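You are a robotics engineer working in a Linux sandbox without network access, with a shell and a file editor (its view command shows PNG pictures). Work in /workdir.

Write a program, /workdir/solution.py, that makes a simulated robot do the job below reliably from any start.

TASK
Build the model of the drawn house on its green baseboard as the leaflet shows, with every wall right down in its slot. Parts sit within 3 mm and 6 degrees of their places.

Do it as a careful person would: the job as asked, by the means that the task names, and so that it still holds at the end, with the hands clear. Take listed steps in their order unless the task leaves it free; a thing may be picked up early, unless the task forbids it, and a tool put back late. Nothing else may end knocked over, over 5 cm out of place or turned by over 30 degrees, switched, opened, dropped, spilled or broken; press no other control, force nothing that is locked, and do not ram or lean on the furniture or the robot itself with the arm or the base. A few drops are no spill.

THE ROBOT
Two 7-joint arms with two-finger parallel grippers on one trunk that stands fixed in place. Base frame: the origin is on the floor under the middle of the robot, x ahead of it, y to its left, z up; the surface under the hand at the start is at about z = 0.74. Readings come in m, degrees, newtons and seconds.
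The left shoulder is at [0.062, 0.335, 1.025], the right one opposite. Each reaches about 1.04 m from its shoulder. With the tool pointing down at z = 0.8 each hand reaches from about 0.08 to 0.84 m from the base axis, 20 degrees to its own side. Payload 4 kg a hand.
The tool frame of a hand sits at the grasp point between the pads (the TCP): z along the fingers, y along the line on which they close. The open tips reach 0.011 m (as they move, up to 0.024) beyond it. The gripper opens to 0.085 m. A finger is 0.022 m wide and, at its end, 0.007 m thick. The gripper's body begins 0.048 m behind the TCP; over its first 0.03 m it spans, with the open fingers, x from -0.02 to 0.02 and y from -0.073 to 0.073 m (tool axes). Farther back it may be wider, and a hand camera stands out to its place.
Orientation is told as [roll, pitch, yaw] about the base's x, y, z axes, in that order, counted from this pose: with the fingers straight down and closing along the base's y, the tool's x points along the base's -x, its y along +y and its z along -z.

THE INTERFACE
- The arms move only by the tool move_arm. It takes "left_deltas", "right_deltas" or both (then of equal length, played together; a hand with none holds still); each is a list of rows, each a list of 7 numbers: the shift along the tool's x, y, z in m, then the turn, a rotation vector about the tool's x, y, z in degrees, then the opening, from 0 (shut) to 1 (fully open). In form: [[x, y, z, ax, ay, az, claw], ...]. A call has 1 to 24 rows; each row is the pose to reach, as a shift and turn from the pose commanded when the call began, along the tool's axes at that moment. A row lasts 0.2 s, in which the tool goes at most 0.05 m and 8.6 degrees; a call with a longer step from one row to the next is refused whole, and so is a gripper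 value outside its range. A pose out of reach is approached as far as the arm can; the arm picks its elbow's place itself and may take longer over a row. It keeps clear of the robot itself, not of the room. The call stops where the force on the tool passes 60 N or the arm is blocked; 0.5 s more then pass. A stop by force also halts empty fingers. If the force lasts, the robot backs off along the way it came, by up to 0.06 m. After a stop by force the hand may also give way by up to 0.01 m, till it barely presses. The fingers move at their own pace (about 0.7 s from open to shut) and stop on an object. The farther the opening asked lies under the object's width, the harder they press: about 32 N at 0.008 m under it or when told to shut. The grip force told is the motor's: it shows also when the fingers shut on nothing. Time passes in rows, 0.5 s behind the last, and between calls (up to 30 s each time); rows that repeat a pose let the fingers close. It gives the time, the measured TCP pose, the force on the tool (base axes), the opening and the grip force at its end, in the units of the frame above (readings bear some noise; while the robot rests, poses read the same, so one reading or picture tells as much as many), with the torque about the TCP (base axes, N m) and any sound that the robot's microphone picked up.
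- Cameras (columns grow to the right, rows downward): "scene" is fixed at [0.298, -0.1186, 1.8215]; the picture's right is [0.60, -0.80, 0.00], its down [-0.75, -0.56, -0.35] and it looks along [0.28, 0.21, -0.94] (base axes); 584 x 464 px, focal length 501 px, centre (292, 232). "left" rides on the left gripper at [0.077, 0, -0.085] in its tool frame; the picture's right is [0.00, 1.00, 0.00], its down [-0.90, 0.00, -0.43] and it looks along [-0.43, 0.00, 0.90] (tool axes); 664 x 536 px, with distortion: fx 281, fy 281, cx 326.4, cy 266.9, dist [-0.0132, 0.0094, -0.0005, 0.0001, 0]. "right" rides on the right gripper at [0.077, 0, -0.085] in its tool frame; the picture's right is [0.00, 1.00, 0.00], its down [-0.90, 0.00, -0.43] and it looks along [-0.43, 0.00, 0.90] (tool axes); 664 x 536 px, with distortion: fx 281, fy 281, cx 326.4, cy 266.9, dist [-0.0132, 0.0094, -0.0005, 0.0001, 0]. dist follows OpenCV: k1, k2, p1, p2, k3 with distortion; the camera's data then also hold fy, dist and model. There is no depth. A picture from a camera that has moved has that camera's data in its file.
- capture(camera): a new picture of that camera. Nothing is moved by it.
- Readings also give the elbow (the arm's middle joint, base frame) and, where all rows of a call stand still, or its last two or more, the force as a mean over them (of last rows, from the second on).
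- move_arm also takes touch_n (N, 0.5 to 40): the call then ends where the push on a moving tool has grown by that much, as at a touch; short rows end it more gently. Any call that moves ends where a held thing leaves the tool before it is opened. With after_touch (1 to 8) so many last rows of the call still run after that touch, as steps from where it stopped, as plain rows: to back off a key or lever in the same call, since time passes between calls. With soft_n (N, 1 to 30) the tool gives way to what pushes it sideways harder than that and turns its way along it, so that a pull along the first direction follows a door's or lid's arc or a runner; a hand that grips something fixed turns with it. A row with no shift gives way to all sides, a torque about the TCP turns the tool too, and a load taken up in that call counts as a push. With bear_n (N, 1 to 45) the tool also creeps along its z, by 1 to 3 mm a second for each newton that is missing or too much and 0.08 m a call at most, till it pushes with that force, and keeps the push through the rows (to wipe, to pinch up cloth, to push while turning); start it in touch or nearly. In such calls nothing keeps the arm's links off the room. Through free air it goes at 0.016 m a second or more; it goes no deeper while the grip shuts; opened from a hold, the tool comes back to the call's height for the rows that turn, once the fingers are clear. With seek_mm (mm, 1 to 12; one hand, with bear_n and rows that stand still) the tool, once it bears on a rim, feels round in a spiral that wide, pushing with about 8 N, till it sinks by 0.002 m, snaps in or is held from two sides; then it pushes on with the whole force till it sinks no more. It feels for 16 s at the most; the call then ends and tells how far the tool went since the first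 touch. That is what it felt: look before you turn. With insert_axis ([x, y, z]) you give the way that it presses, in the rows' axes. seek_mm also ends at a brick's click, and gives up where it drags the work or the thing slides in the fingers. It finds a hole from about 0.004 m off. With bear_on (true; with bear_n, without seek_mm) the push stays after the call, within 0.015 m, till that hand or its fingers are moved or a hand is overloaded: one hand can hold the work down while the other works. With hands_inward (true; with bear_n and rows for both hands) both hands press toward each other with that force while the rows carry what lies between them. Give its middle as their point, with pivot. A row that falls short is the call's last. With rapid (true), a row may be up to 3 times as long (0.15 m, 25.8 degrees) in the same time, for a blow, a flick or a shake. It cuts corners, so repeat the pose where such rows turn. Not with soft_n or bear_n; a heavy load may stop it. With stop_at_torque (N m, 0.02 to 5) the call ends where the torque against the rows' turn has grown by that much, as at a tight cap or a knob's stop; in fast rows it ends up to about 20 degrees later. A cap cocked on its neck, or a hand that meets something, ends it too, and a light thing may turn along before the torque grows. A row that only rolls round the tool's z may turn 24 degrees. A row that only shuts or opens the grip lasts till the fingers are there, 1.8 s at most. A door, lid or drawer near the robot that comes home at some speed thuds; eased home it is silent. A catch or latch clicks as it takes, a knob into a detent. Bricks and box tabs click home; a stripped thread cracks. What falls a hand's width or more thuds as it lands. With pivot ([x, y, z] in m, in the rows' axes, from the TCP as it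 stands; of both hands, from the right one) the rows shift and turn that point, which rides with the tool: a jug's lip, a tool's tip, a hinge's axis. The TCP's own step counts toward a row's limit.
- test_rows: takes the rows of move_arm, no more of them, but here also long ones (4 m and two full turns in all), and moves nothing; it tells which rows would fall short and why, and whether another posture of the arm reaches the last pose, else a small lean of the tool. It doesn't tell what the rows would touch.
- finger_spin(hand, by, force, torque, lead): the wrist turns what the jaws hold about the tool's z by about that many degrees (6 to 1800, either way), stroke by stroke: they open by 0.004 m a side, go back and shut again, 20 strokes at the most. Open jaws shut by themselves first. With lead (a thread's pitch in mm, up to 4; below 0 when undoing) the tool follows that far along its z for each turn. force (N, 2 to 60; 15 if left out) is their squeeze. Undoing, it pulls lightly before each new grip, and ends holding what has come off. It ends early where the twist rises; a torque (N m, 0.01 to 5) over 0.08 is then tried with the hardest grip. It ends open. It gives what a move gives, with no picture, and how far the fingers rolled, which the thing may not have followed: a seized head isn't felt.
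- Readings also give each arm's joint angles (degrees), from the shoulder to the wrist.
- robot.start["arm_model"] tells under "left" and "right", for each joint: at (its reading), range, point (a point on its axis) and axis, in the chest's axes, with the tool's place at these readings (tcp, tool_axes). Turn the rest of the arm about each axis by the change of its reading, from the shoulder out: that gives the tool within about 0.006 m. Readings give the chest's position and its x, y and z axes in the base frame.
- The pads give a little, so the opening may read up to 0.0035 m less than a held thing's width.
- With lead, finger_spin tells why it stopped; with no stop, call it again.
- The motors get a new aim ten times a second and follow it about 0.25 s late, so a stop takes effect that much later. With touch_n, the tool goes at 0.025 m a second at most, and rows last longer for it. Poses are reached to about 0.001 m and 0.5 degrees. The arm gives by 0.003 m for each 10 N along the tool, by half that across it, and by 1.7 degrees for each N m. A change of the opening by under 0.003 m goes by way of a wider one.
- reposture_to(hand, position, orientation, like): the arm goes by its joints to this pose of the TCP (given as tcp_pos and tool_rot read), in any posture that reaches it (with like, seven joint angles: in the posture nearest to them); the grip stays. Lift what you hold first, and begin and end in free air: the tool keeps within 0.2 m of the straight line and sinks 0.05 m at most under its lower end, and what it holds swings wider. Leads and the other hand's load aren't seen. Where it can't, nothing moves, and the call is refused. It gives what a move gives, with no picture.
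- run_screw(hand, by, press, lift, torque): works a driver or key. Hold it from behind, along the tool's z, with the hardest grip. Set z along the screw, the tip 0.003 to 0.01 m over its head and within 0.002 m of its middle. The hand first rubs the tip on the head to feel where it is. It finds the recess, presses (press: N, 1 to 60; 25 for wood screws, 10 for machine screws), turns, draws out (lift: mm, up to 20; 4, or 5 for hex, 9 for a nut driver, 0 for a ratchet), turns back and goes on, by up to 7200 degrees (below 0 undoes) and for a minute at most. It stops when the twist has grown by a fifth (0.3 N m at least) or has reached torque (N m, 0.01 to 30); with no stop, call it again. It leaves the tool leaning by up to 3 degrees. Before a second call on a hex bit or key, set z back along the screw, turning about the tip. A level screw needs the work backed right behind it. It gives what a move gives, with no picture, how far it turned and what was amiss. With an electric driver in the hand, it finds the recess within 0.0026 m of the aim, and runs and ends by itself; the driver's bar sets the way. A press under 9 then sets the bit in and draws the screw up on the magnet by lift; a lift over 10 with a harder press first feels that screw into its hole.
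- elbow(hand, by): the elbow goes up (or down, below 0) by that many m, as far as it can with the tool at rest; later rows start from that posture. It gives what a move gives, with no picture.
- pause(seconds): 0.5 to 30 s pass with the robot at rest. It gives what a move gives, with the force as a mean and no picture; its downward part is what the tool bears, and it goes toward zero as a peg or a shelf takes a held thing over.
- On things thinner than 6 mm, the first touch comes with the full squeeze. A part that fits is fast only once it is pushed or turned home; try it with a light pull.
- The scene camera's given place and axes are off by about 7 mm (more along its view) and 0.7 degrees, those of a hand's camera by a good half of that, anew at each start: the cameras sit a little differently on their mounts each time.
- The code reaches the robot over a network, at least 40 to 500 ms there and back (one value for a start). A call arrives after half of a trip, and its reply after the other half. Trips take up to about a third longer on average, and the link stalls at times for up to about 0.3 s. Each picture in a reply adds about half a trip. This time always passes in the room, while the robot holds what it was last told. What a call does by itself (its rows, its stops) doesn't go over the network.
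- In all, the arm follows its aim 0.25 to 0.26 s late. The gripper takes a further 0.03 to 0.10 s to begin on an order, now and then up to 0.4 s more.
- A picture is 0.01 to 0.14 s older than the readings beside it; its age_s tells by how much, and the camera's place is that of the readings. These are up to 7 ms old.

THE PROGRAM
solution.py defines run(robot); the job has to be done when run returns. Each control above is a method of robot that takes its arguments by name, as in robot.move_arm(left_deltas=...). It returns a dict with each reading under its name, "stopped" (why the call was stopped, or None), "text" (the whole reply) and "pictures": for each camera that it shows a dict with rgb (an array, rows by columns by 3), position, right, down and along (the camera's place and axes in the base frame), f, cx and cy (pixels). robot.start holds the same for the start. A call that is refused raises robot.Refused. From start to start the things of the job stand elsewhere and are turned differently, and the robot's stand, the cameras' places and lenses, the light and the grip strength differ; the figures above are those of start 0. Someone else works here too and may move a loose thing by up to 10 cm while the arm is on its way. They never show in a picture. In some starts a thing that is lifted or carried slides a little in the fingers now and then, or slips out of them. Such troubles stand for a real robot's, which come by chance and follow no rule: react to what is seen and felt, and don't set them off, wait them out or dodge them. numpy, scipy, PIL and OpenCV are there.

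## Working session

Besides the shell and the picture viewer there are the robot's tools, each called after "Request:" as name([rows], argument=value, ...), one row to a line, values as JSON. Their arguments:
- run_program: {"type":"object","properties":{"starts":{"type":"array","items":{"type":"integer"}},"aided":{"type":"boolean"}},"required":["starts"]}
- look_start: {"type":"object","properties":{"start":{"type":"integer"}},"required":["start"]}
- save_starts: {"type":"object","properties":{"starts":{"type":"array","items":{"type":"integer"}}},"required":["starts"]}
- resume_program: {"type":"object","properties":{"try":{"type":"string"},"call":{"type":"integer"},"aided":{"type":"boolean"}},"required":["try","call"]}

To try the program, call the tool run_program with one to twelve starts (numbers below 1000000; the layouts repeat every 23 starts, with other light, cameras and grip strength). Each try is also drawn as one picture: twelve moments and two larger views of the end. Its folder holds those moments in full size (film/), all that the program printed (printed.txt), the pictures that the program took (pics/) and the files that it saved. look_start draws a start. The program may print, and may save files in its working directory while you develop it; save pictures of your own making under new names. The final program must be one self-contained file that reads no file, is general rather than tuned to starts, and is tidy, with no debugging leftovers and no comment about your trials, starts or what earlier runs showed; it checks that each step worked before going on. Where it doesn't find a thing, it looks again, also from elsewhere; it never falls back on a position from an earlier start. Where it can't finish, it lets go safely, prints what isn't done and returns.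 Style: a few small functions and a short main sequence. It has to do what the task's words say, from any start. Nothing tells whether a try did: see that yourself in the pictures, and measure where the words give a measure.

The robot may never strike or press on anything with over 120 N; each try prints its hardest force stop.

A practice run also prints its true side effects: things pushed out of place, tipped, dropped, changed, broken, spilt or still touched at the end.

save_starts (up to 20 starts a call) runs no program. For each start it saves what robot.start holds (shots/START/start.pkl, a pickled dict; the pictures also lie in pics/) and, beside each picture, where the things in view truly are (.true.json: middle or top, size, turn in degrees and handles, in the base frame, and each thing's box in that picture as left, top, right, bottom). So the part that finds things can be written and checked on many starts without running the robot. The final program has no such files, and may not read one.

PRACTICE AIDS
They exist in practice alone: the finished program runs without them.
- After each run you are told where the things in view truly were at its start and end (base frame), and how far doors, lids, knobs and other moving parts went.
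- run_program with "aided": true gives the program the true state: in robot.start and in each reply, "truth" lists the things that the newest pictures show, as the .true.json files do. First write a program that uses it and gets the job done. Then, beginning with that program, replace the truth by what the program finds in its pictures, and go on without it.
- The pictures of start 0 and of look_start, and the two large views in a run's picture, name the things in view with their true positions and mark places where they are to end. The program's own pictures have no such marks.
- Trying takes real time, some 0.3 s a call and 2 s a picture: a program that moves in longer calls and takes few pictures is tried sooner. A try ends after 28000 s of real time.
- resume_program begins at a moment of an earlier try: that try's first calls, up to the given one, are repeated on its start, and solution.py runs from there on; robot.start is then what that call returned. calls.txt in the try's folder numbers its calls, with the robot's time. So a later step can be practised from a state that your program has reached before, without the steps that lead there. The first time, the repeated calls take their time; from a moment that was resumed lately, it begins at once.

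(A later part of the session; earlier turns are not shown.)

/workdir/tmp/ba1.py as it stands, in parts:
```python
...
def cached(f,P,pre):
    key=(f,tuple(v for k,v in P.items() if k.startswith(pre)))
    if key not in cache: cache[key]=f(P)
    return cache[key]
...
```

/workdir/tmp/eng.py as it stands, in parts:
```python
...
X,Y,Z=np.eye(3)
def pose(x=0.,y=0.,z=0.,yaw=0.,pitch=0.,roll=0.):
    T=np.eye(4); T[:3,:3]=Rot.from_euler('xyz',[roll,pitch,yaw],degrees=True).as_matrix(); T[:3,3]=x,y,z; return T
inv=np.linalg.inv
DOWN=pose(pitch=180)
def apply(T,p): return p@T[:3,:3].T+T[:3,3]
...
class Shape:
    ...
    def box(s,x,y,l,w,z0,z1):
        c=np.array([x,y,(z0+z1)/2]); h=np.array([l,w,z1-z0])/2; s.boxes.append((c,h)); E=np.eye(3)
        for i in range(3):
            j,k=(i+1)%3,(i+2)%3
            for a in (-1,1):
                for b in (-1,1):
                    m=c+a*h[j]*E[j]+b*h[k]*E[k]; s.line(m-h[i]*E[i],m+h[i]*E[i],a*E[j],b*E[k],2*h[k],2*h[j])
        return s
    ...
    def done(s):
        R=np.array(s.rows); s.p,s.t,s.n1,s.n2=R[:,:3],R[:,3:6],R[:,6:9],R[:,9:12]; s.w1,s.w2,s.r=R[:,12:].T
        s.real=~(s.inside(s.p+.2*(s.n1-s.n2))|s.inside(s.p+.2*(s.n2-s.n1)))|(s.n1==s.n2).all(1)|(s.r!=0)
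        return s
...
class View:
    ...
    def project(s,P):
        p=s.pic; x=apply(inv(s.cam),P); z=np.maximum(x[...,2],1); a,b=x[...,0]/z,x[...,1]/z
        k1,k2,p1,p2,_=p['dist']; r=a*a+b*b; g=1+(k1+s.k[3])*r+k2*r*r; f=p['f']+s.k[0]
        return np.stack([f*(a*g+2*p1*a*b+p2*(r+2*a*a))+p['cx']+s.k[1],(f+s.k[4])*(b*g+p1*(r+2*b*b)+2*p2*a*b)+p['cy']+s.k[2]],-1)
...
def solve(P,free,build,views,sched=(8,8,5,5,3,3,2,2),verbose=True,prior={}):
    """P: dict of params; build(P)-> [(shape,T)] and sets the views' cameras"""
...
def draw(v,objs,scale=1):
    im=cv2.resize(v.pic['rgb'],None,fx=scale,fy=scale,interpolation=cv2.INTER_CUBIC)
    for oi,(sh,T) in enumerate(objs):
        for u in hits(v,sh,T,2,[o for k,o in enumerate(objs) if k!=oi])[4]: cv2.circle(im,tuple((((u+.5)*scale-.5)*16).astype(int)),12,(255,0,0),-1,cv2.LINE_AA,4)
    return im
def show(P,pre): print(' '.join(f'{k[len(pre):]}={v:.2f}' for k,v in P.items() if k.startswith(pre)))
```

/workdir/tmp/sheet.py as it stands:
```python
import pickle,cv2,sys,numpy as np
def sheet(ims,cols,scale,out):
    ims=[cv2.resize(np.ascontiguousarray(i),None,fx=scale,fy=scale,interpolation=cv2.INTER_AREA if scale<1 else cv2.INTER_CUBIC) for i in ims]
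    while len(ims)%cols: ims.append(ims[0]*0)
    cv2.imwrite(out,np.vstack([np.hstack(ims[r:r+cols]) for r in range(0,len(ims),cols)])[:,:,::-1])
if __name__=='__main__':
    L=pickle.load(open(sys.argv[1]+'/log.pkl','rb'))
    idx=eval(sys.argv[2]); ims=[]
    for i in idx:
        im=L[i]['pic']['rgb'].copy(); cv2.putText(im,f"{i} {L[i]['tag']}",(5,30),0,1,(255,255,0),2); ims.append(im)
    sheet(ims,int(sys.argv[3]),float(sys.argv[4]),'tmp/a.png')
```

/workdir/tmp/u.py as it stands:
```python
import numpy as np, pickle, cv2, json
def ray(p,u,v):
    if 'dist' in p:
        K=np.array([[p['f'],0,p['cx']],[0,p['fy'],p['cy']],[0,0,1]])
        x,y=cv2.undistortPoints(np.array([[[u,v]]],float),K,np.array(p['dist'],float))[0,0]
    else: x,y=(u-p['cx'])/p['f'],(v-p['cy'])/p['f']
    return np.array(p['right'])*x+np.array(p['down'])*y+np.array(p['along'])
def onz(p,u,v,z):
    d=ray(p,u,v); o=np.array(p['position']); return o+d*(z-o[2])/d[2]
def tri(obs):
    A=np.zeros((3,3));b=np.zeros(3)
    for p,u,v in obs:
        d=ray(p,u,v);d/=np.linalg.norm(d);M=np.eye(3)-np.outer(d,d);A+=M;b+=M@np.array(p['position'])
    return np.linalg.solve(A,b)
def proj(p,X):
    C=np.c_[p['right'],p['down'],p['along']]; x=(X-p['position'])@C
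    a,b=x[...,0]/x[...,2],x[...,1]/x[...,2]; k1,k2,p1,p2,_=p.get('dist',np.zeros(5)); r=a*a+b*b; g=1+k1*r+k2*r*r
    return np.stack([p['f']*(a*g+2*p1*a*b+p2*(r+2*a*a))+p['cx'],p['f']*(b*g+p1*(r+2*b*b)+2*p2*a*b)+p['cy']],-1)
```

View /workdir/tmp/a.png

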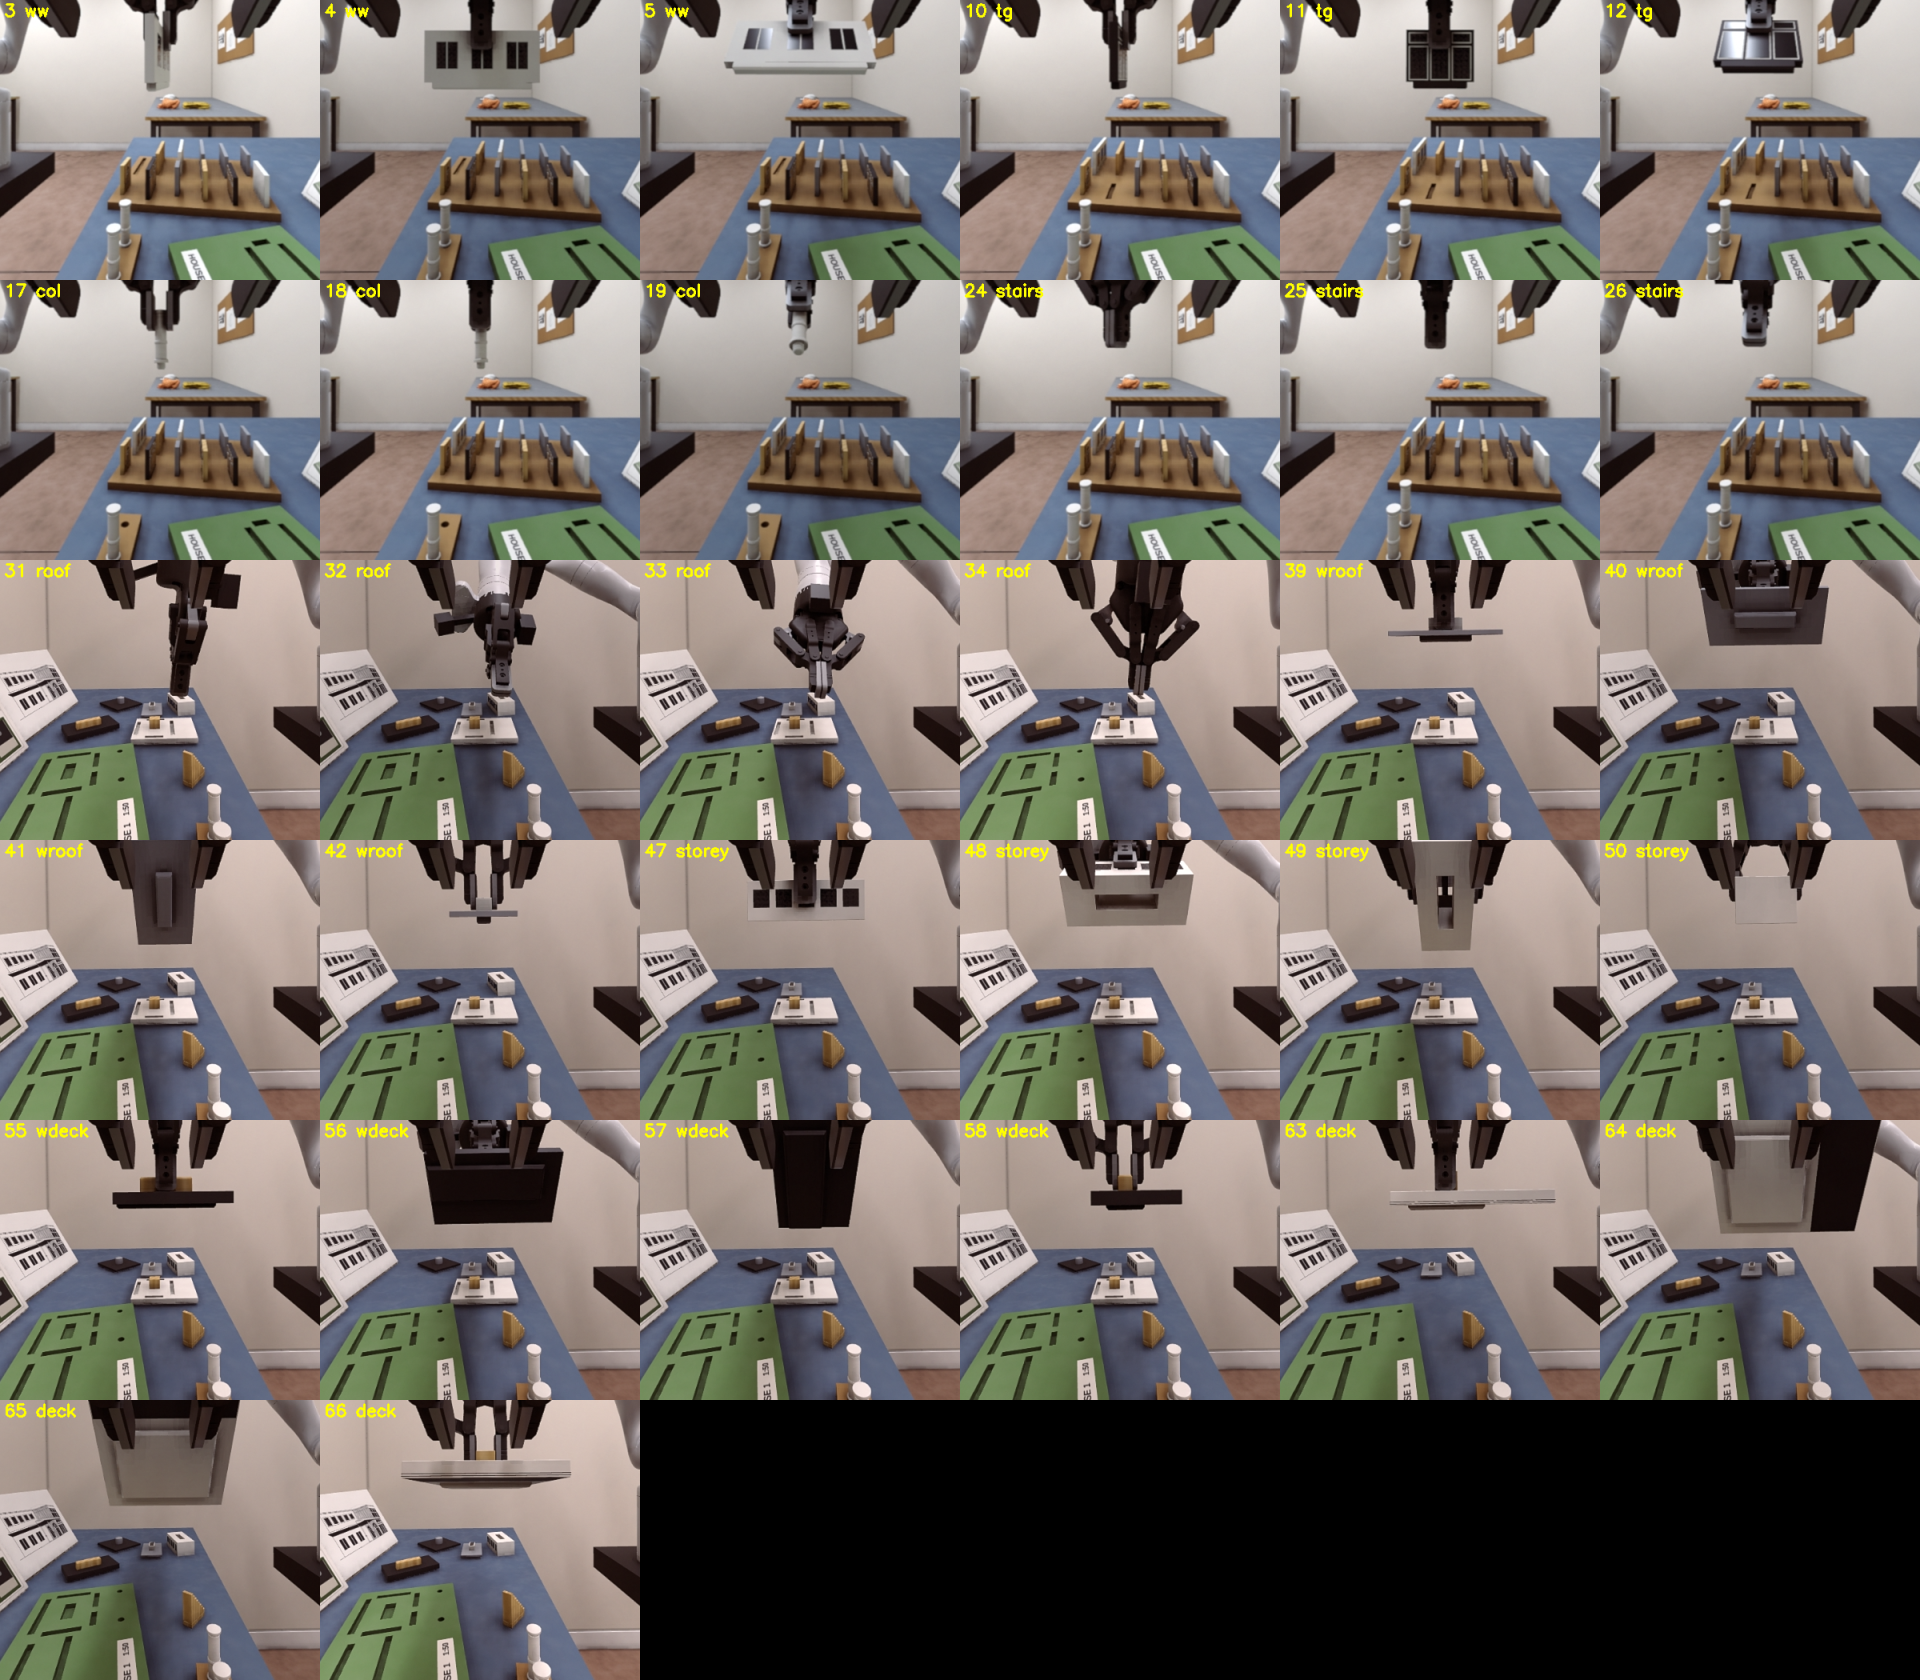

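View /workdir/tmp/b.png

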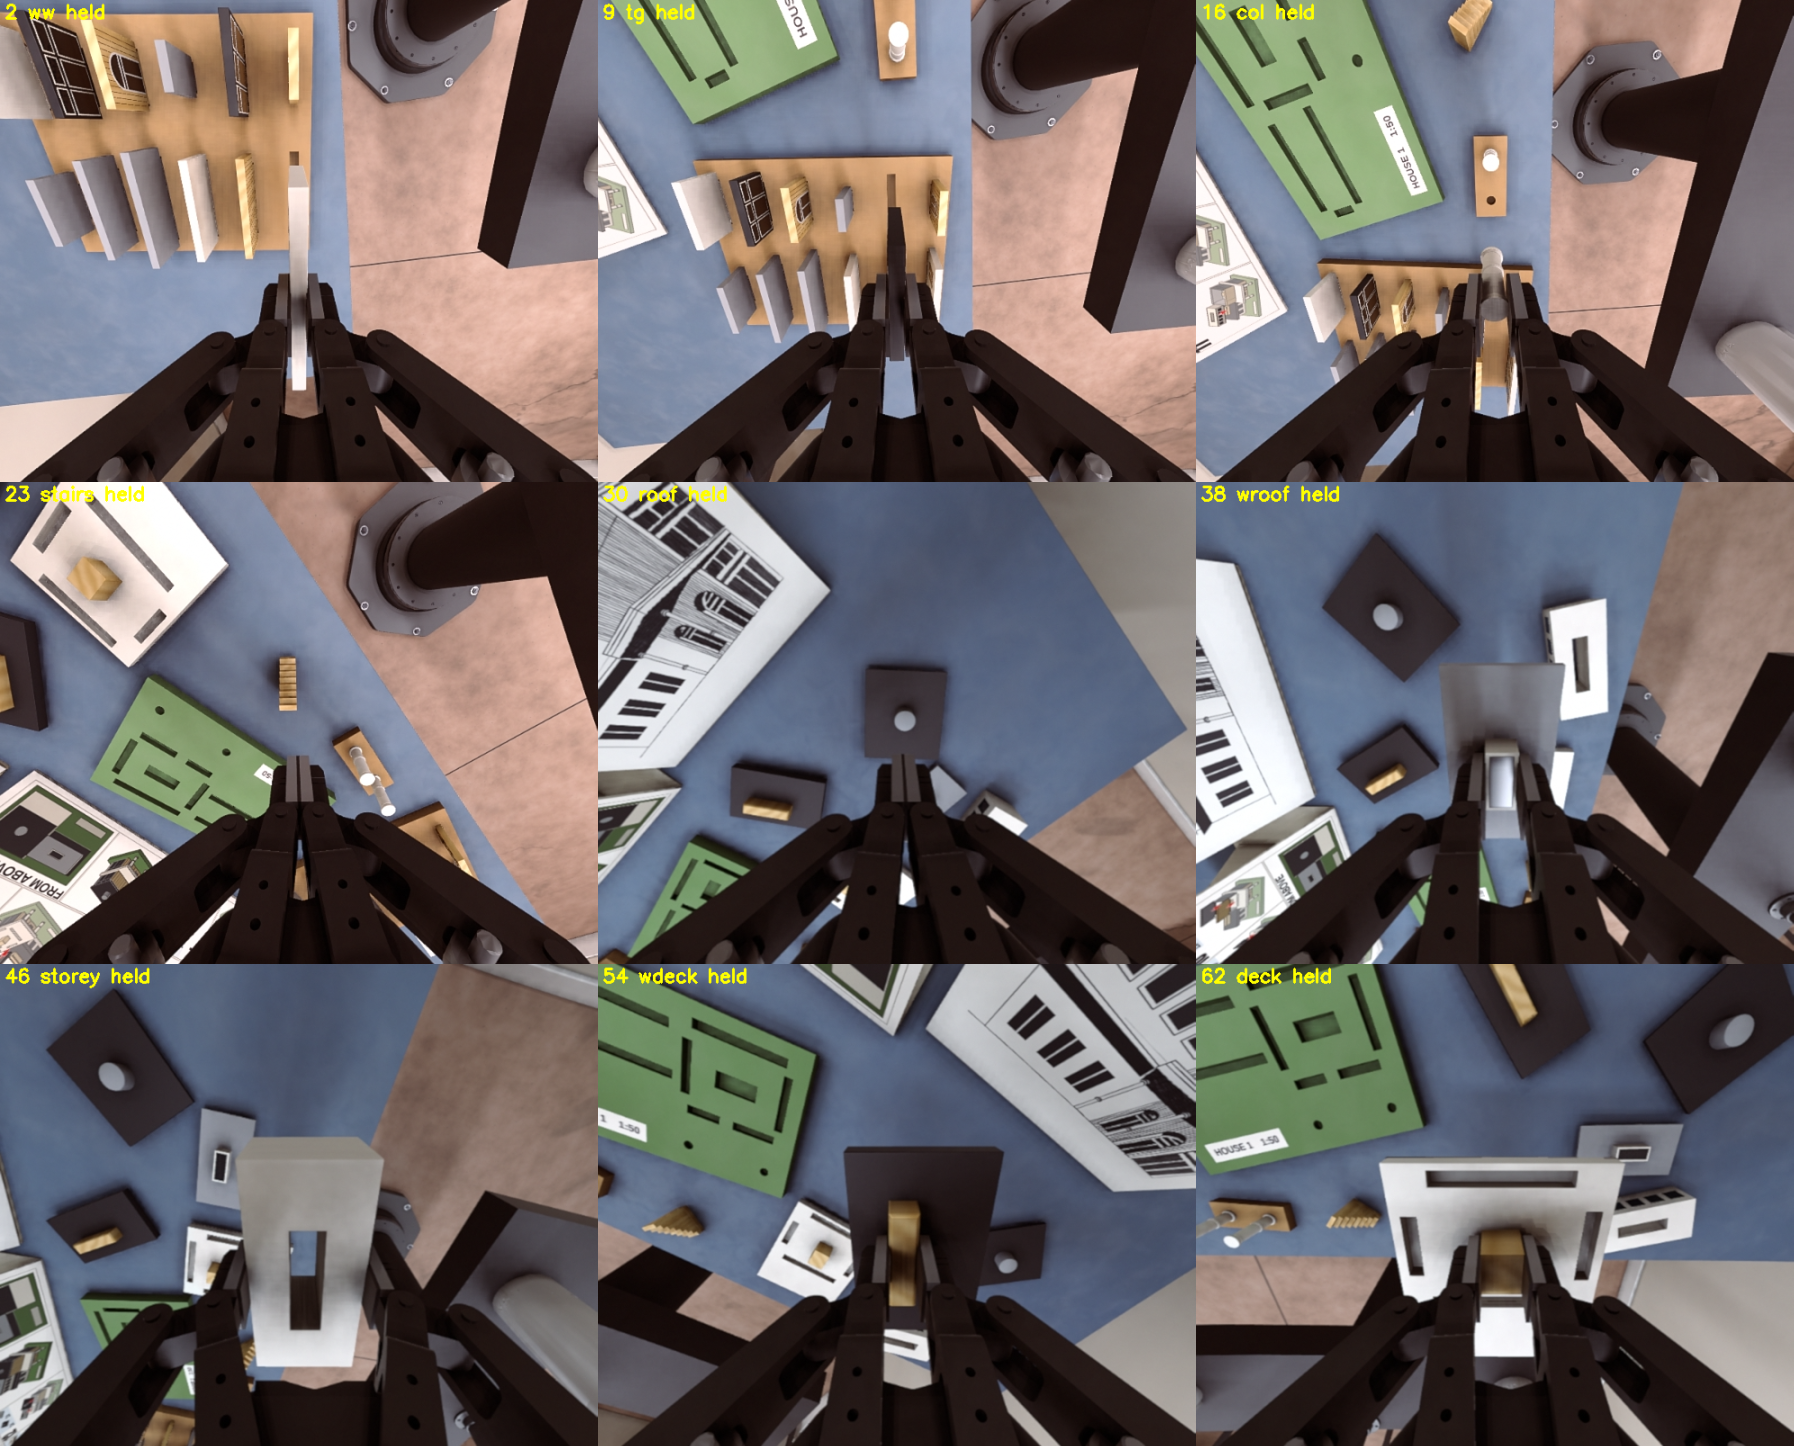

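```bash
cd /workdir/tmp
cat > ba4.py <<'E'
from ba1 import *
from sheet import sheet
C=pickle.load(open('../runs/007_start4/log.pkl','rb'))
MT=dict(left=pose(-1.64,-2.14,-9.45,.71,-.04,.35),right=pose(-4.86,-1.56,-4.91,0,-.29,.05))
def V(i):
    v=View(C[i]); v.cam=v.rep@MT[v.side]; v.cam[:3,3]-=dict(left=[-.67,.41,-.2],right=[.52,-.3,.25])[v.side]; return v
def rect(i,T,ex,ez,s=4,gam=.55):
    a,b=np.meshgrid(np.arange(*ex,1/s),np.arange(*ez,1/s)); v=V(i)
    im=cv2.remap(v.pic['rgb'],v.project(apply(T,np.stack([a,a*0,b],-1))).astype('f4'),None,cv2.INTER_CUBIC)
    im=(255*(im/255)**gam).astype('u1')
    for x in range(-200,200,10):
        for z in range(-300,200,10):
            p=(int((x-ex[0])*s),int((z-ez[0])*s)); cv2.circle(im,p,2 if x%50==0 and z%50==0 else 1,(0,255,0) if x==0 or z==0 else (255,0,0),-1)
    return im
T=lambda y:pose(499,y,1000,180)@DOWN
r1=np.hstack([rect(31,pose(515,-45,1000,180)@DOWN,(-110,110),(-150,30),2.5),rect(34,pose(515,-45,1000,180)@DOWN,(-110,110),(-150,30),2.5),rect(18,pose(500,0,1020,180)@DOWN,(-20,20),(-5,70),6,1),rect(17,pose(500,0,1020,180)@DOWN,(-20,20),(-5,70),6,1)])
r2=np.hstack([rect(42,T(-10),(-50,50),(-45,45)),rect(50,T(-10),(-50,50),(-45,45)),rect(58,T(-10),(-50,50),(-45,45)),rect(66,T(-10),(-50,45),(-45,45))])
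cv2.imwrite('a.png',np.vstack([r1,r2])[:,:,::-1])
def wroof(P): g=lambda k:P['s_'+k]; return Shape().box(0,0,112,58,g('z'),12).box(g('x'),g('y'),g('l'),g('w'),g('z0'),g('z')).done()
def wdeck(P): g=lambda k:P['s_'+k]; return Shape().box(0,0,118.5,74,g('z'),17).box(g('x'),g('y'),g('l'),g('w'),g('z0'),g('z')).done()
def deck(P): g=lambda k:P['s_'+k]; return Shape().box(0,0,116,140,g('z'),17).box(g('x'),g('y'),g('l'),g('w'),g('z0'),g('z')).done()
ims=[]
for f,i0,W,g in [(wroof,39,pose(542.,-432.1,740,-88.11),(1,0,56,14,7)),(wdeck,55,pose(684.1,-304.4,740,34.55),(9,9,100,34,5)),(deck,63,pose(504.7,-281.1,740,-89.31),(0,22,86,70,4))]:
    G=inv(V(i0-2).tool)@W; tools=[pose(499,-10,1000,180),pose(499,0,1000,180,0,-60),pose(499,0,1000,90,-55),pose(499,-10,1000,90)]
    views=[V(i0+k) for k in range(4)]
    for v in views: v.mask[:]=1; v.mask[305:,260:410]=0;v.mask[350:]=0
    P={'s_'+k:float(x) for k,x in zip('xylwz',g)}; P['s_z0']=0.; P.update({f'o{k}.{j}':0. for k in range(4) for j in range(6)}); base=[inv(tools[k]@DOWN@G)@v.cam for k,v in enumerate(views)]
    def build(P):
        for k,v in enumerate(views): v.cam=pose(*[P[f'o{k}.{j}'] for j in range(6)])@base[k]
        return [(cached(f,P,'s_'),np.eye(4))]
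    O=[k for k in P if k[0]=='o']; pr={k:(1 if int(k[-1])<3 else .2) for k in O}
    solve(P,O,build,views,(5,4,3),prior=pr); solve(P,list(P),build,views,(4,4,3,3,2,2),prior=pr); show(P,'s_')
    for v in views:
        v.pic['rgb']=(255*(v.pic['rgb']/255)**.6).astype('u1'); ims.append(draw(v,build(P),2)[400:740,420:900])
sheet(ims,4,1,'b.png')
v=pickle.load(open('../shots/0/start.pkl','rb'))['pictures']['right']
from u import onz
print(onz(v,108,110,0),onz(v,72,0,0))
E
python ba4.py
```

```text
n 488 med 0.155 in.5 0.83
n 482 med 0.135 in.5 0.87
x=-0.06 y=-0.02 l=55.45 w=13.92 z=7.13 z0=0.32
n 525 med 0.15 in.5 0.83
n 546 med 0.109 in.5 0.86
x=6.84 y=9.45 l=101.95 w=33.21 z=5.12 z0=0.32
n 624 med 0.313 in.5 0.67
n 654 med 0.132 in.5 0.91
x=0.12 y=21.84 l=86.03 w=70.24 z=5.71 z0=3.04
[ 0.39 -0.84  0.  ] [ 0.11 -0.85  0.  ]
```

View /workdir/tmp/a.png

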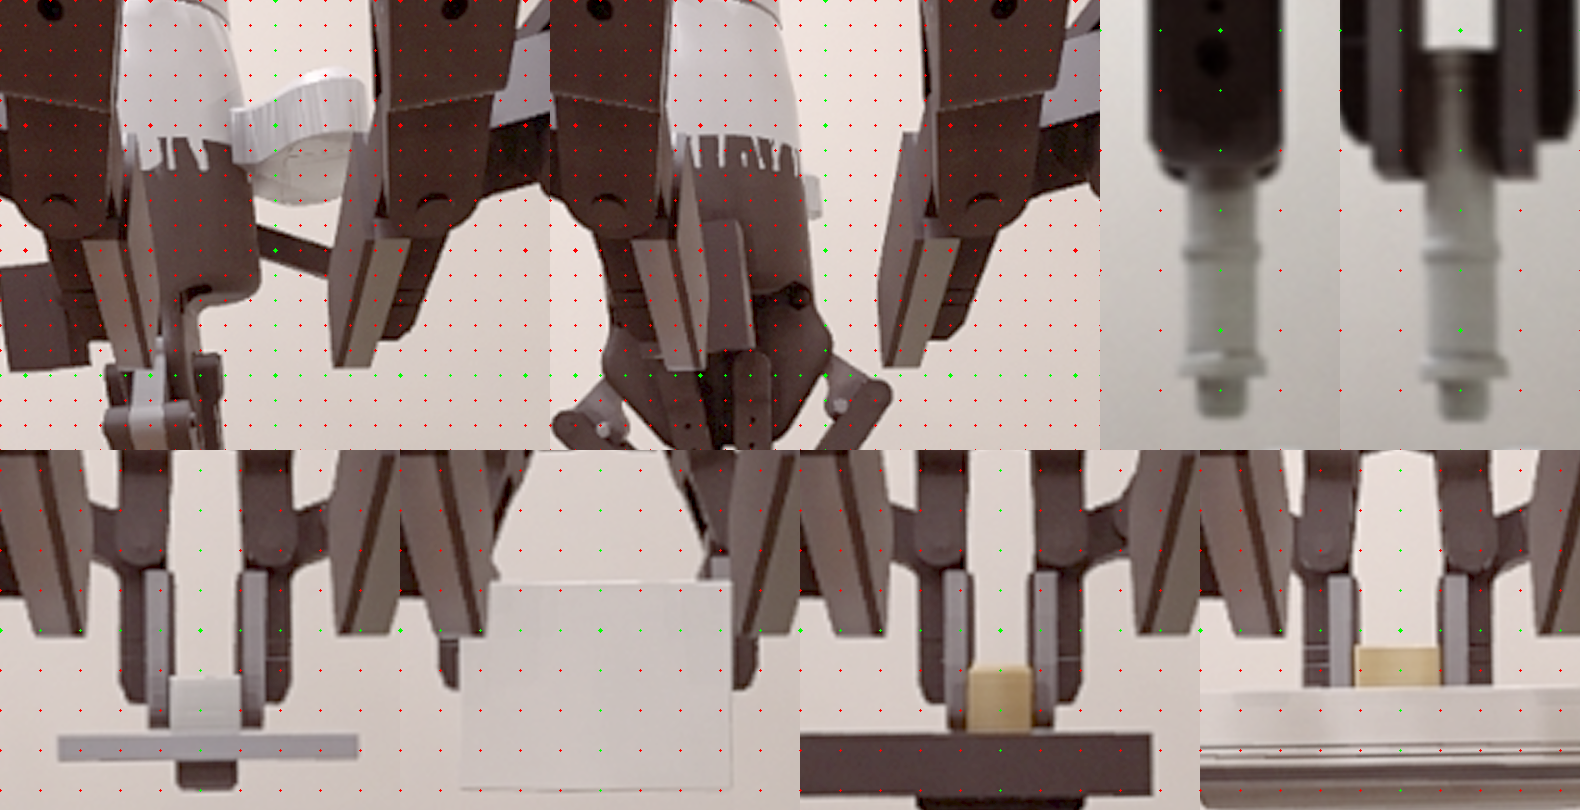

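View /workdir/tmp/b.png

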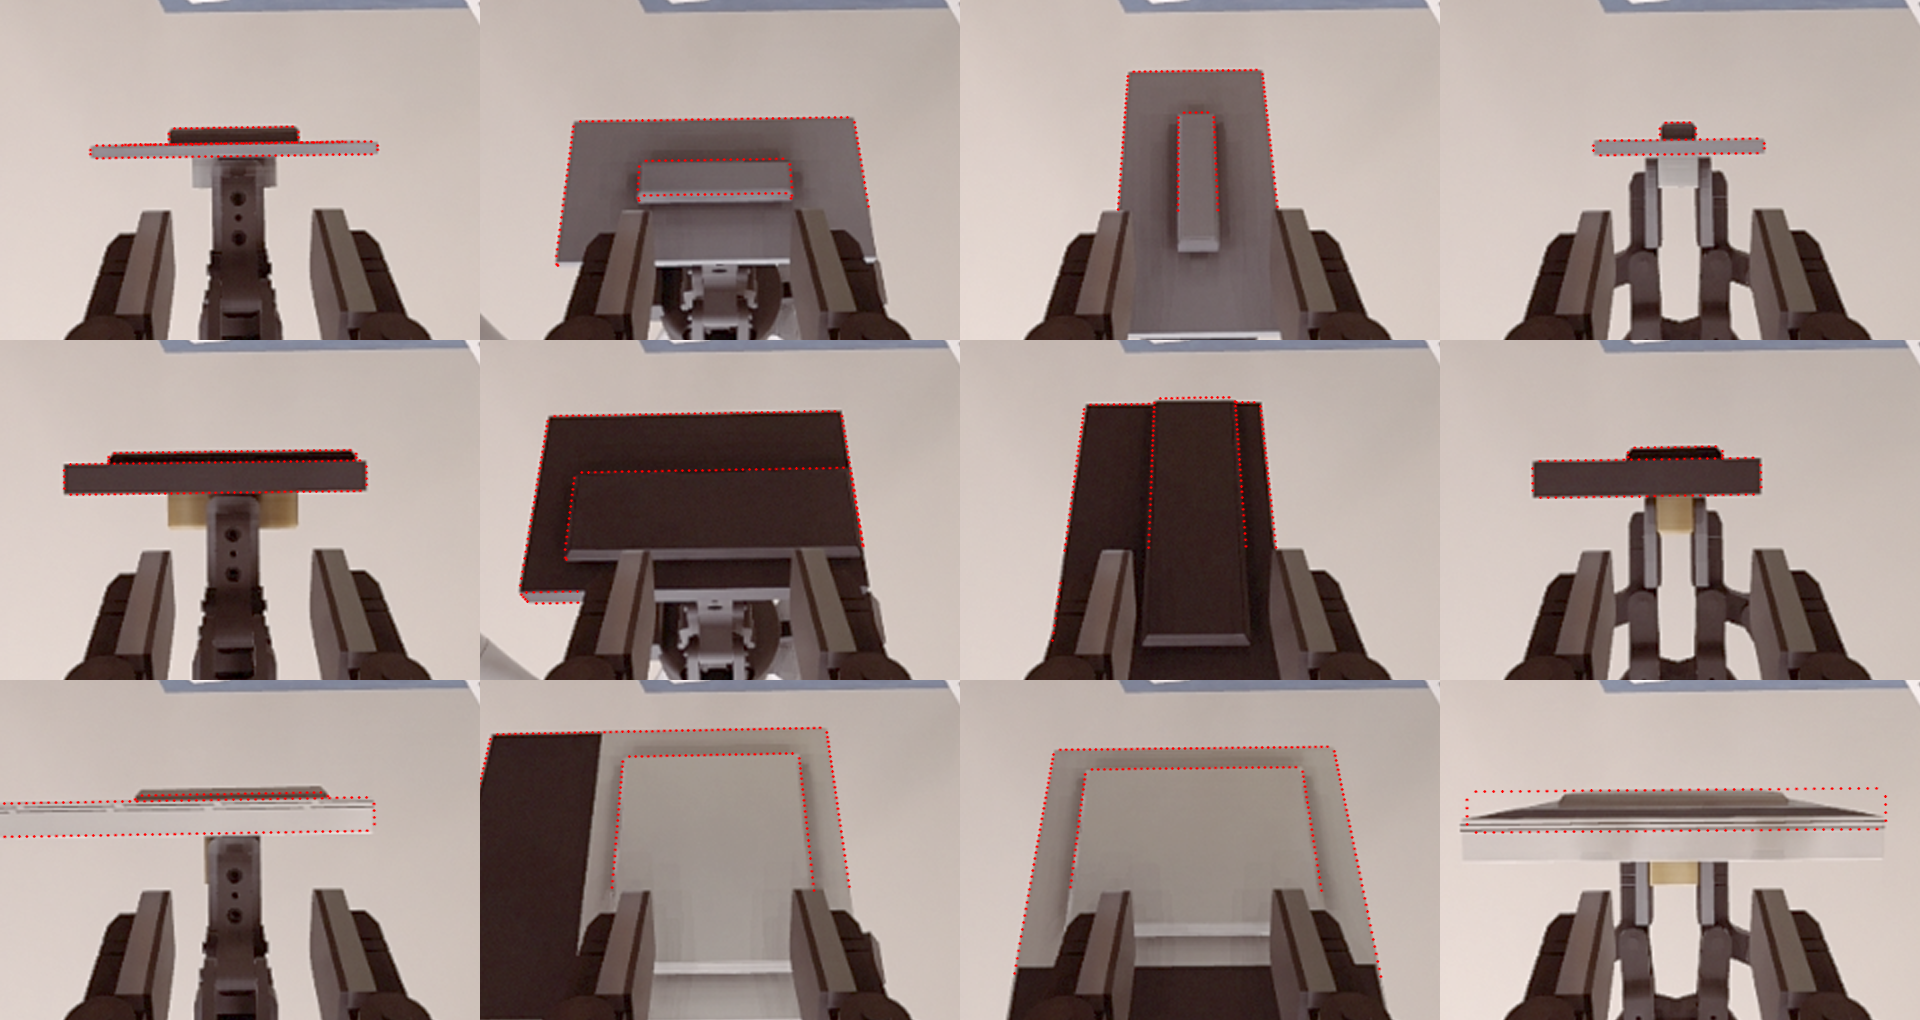

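```bash
cd /workdir/tmp; python -c "import matplotlib" ; cat > t.py <<'E'
from eng import *
from u import *
S={k:[] for k in 'table green wood rack white whiteside grey greyside dark floor'.split()}
for i in range(23):
  d=pickle.load(open(f'../shots/{i}/start.pkl','rb'))['pictures']
  for c in ('left','right'):
    p=d[c]; T={t['name']:pose(*np.array(t['centre'])*1e3,t['yaw']) for t in json.load(open(f'../shots/{i}/pics/000_{c}.true.json'))['things']}
    f=np.log(cv2.GaussianBlur(p['rgb'].astype('f4'),(0,0),.7)+8); m=(f[...,2]-f[...,0]>.2)&(f[...,1]>f[...,0]+.04); ref=np.median(f[m],0)
    if i<8: print(i,c,np.exp(ref)-8,m.mean().round(2))
    g=f-ref; F=np.stack([g[...,0]-g[...,2],g[...,1]-(g[...,0]+g[...,2])/2,g.mean(-1)],-1)
    F[...,0]/=(ref[2]-ref[0])
    S['table']+=list(F[m][::2000])
    def add(k,n,pts):
        if n not in T: return
        uv=proj(p,apply(T[n],np.array(pts,float))/1e3).round().astype(int); uv=uv[(uv[:,0]>5)&(uv[:,0]<659)&(uv[:,1]>5)&((uv[:,1]<295)|((abs(uv[:,0]-330)<60)&(uv[:,1]<440)))]
        S[k]+=list(F[uv[:,1],uv[:,0]])
    add('green','model baseboard',[(-60,-20,9),(60,-50,9),(-100,-20,9)]); add('white','model baseboard',[(-58,-60,9)])
    add('wood','long boarded wall',[(x,-4,18) for x in (-20,0,20)]); add('whiteside','long plain wall',[(x,-4,10) for x in (-20,0,20)])
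    add('greyside','wing back wall',[(x,-4,10) for x in (-20,0,20)]); add('rack','arched window wall',[(-42,8,-23)])
    S['dark']+=list(F[510,300:360:20])
for k,v in S.items():
    if v: print(k,len(v),*np.percentile(v,[3,15,50,85,97],axis=0).T)
B=pickle.load(open('../runs/006_start4/log.pkl','rb'));Z=pickle.load(open('../runs/004_start0/log.pkl','rb'))
for rgb,pts in [(B[9]['pic']['rgb'],dict(wroof=(280,170),wroof2=(330,215),roof=(400,60),deck=(130,310),knob=(95,220),shadow=(380,255),table=(550,200))),(B[11]['pic']['rgb'],dict(wroof=(390,170),roof=(380,285),st=(250,60))),(Z[2]['pictures']['right']['rgb'],dict(wroof=(480,190),roof=(320,360),deck=(600,180),knob=(595,268),green=(650,300)))]:
    f=np.log(cv2.GaussianBlur(rgb.astype('f4'),(0,0),.7)+8); m=(f[...,2]-f[...,0]>.2)&(f[...,1]>f[...,0]+.04); ref=np.median(f[m],0)
    g=f-ref; F=np.stack([(g[...,0]-g[...,2])/(ref[2]-ref[0]),g[...,1]-(g[...,0]+g[...,2])/2,g.mean(-1)],-1)
    print({k:F[y,x].astype(float).round(2).tolist() for k,(x,y) in pts.items()})
from sheet import sheet
sheet([pickle.load(open(f'../shots/{i}/start.pkl','rb'))['pictures']['right']['rgb'][60:460] for i in range(23)],5,.58,'a.png')
E
python t.py
```

```text
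0 left [119.57 140.63 173.29] 0.29
0 right [ 90.52 104.06 130.14] 0.31
1 left [118.83 138.78 168.71] 0.23
1 right [ 83.82 123.15 160.92] 0.56
2 left [123.36 149.97 183.84] 0.26
2 right [ 94.83 115.9  146.03] 0.19
3 left [110.05 128.77 157.24] 0.3
3 right [ 92.69 100.69 123.22] 0.29
4 left [122.25 134.17 158.99] 0.24
4 right [ 89.99 105.1  131.76] 0.33
5 left [110.54 128.67 157.04] 0.18
5 right [103.13 122.15 155.46] 0.26
6 left [116.02 136.25 165.73] 0.23
6 right [103.72 122.95 153.37] 0.28
7 left [120.86 140.75 173.88] 0.21
7 right [ 92.36 107.47 130.58] 0.19
table 2090 [-0.13 -0.07  0.    0.08  0.37] [-0.05 -0.02 -0.    0.01  0.02] [-0.34 -0.13 -0.    0.09  0.19]
green 51 [0.99 1.11 1.29 1.55 1.73] [0.25 0.26 0.28 0.31 0.34] [-0.13 -0.06  0.05  0.13  0.16]
wood 62 [2.11 2.35 2.94 3.54 4.06] [0.08 0.1  0.12 0.13 0.14] [-0.39 -0.31 -0.15  0.16  0.35]
rack 30 [1.81 2.04 2.51 2.91 3.4 ] [0.   0.05 0.07 0.08 0.1 ] [-0.25 -0.15 -0.02  0.09  0.13]
white 24 [0.75 0.9  1.   1.03 1.06] [0.01 0.02 0.03 0.05 0.06] [0.41 0.49 0.63 0.75 0.82]
whiteside 39 [1.18 1.25 1.35 1.65 1.72] [0.01 0.01 0.01 0.01 0.02] [0.13 0.15 0.19 0.27 0.34]
greyside 23 [0.77 0.85 0.94 1.07 1.21] [-0.04 -0.03 -0.02 -0.01 -0.01] [-0.34 -0.26 -0.17 -0.11 -0.08]
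dark 138 [1.   1.75 2.11 2.48 2.92] [-0.15 -0.14 -0.12 -0.1  -0.03] [-1.54 -1.48 -1.4  -1.32 -0.28]
{'wroof': [0.74, 0.01, 0.39], 'wroof2': [0.65, 0.0, 0.18], 'roof': [1.2, -0.07, -0.76], 'deck': [0.99, 0.03, 0.83], 'knob': [1.9, 0.09, 0.67], 'shadow': [0.7, -0.09, -0.98], 'table': [-0.04, 0.0, -0.02]}
{'wroof': [0.7, 0.03, 0.37], 'roof': [1.47, -0.07, -0.86], 'st': [0.98, 0.06, 0.74]}
{'wroof': [0.76, 0.02, 0.45], 'roof': [1.37, -0.11, -0.85], 'deck': [1.05, 0.04, 0.85], 'knob': [2.1, 0.1, 0.63], 'green': [1.26, 0.3, 0.18]}Traceback (most recent call last):
  File "<string>", line 1, in <module>
    import matplotlib
ModuleNotFoundError: No module named 'matplotlib'
```

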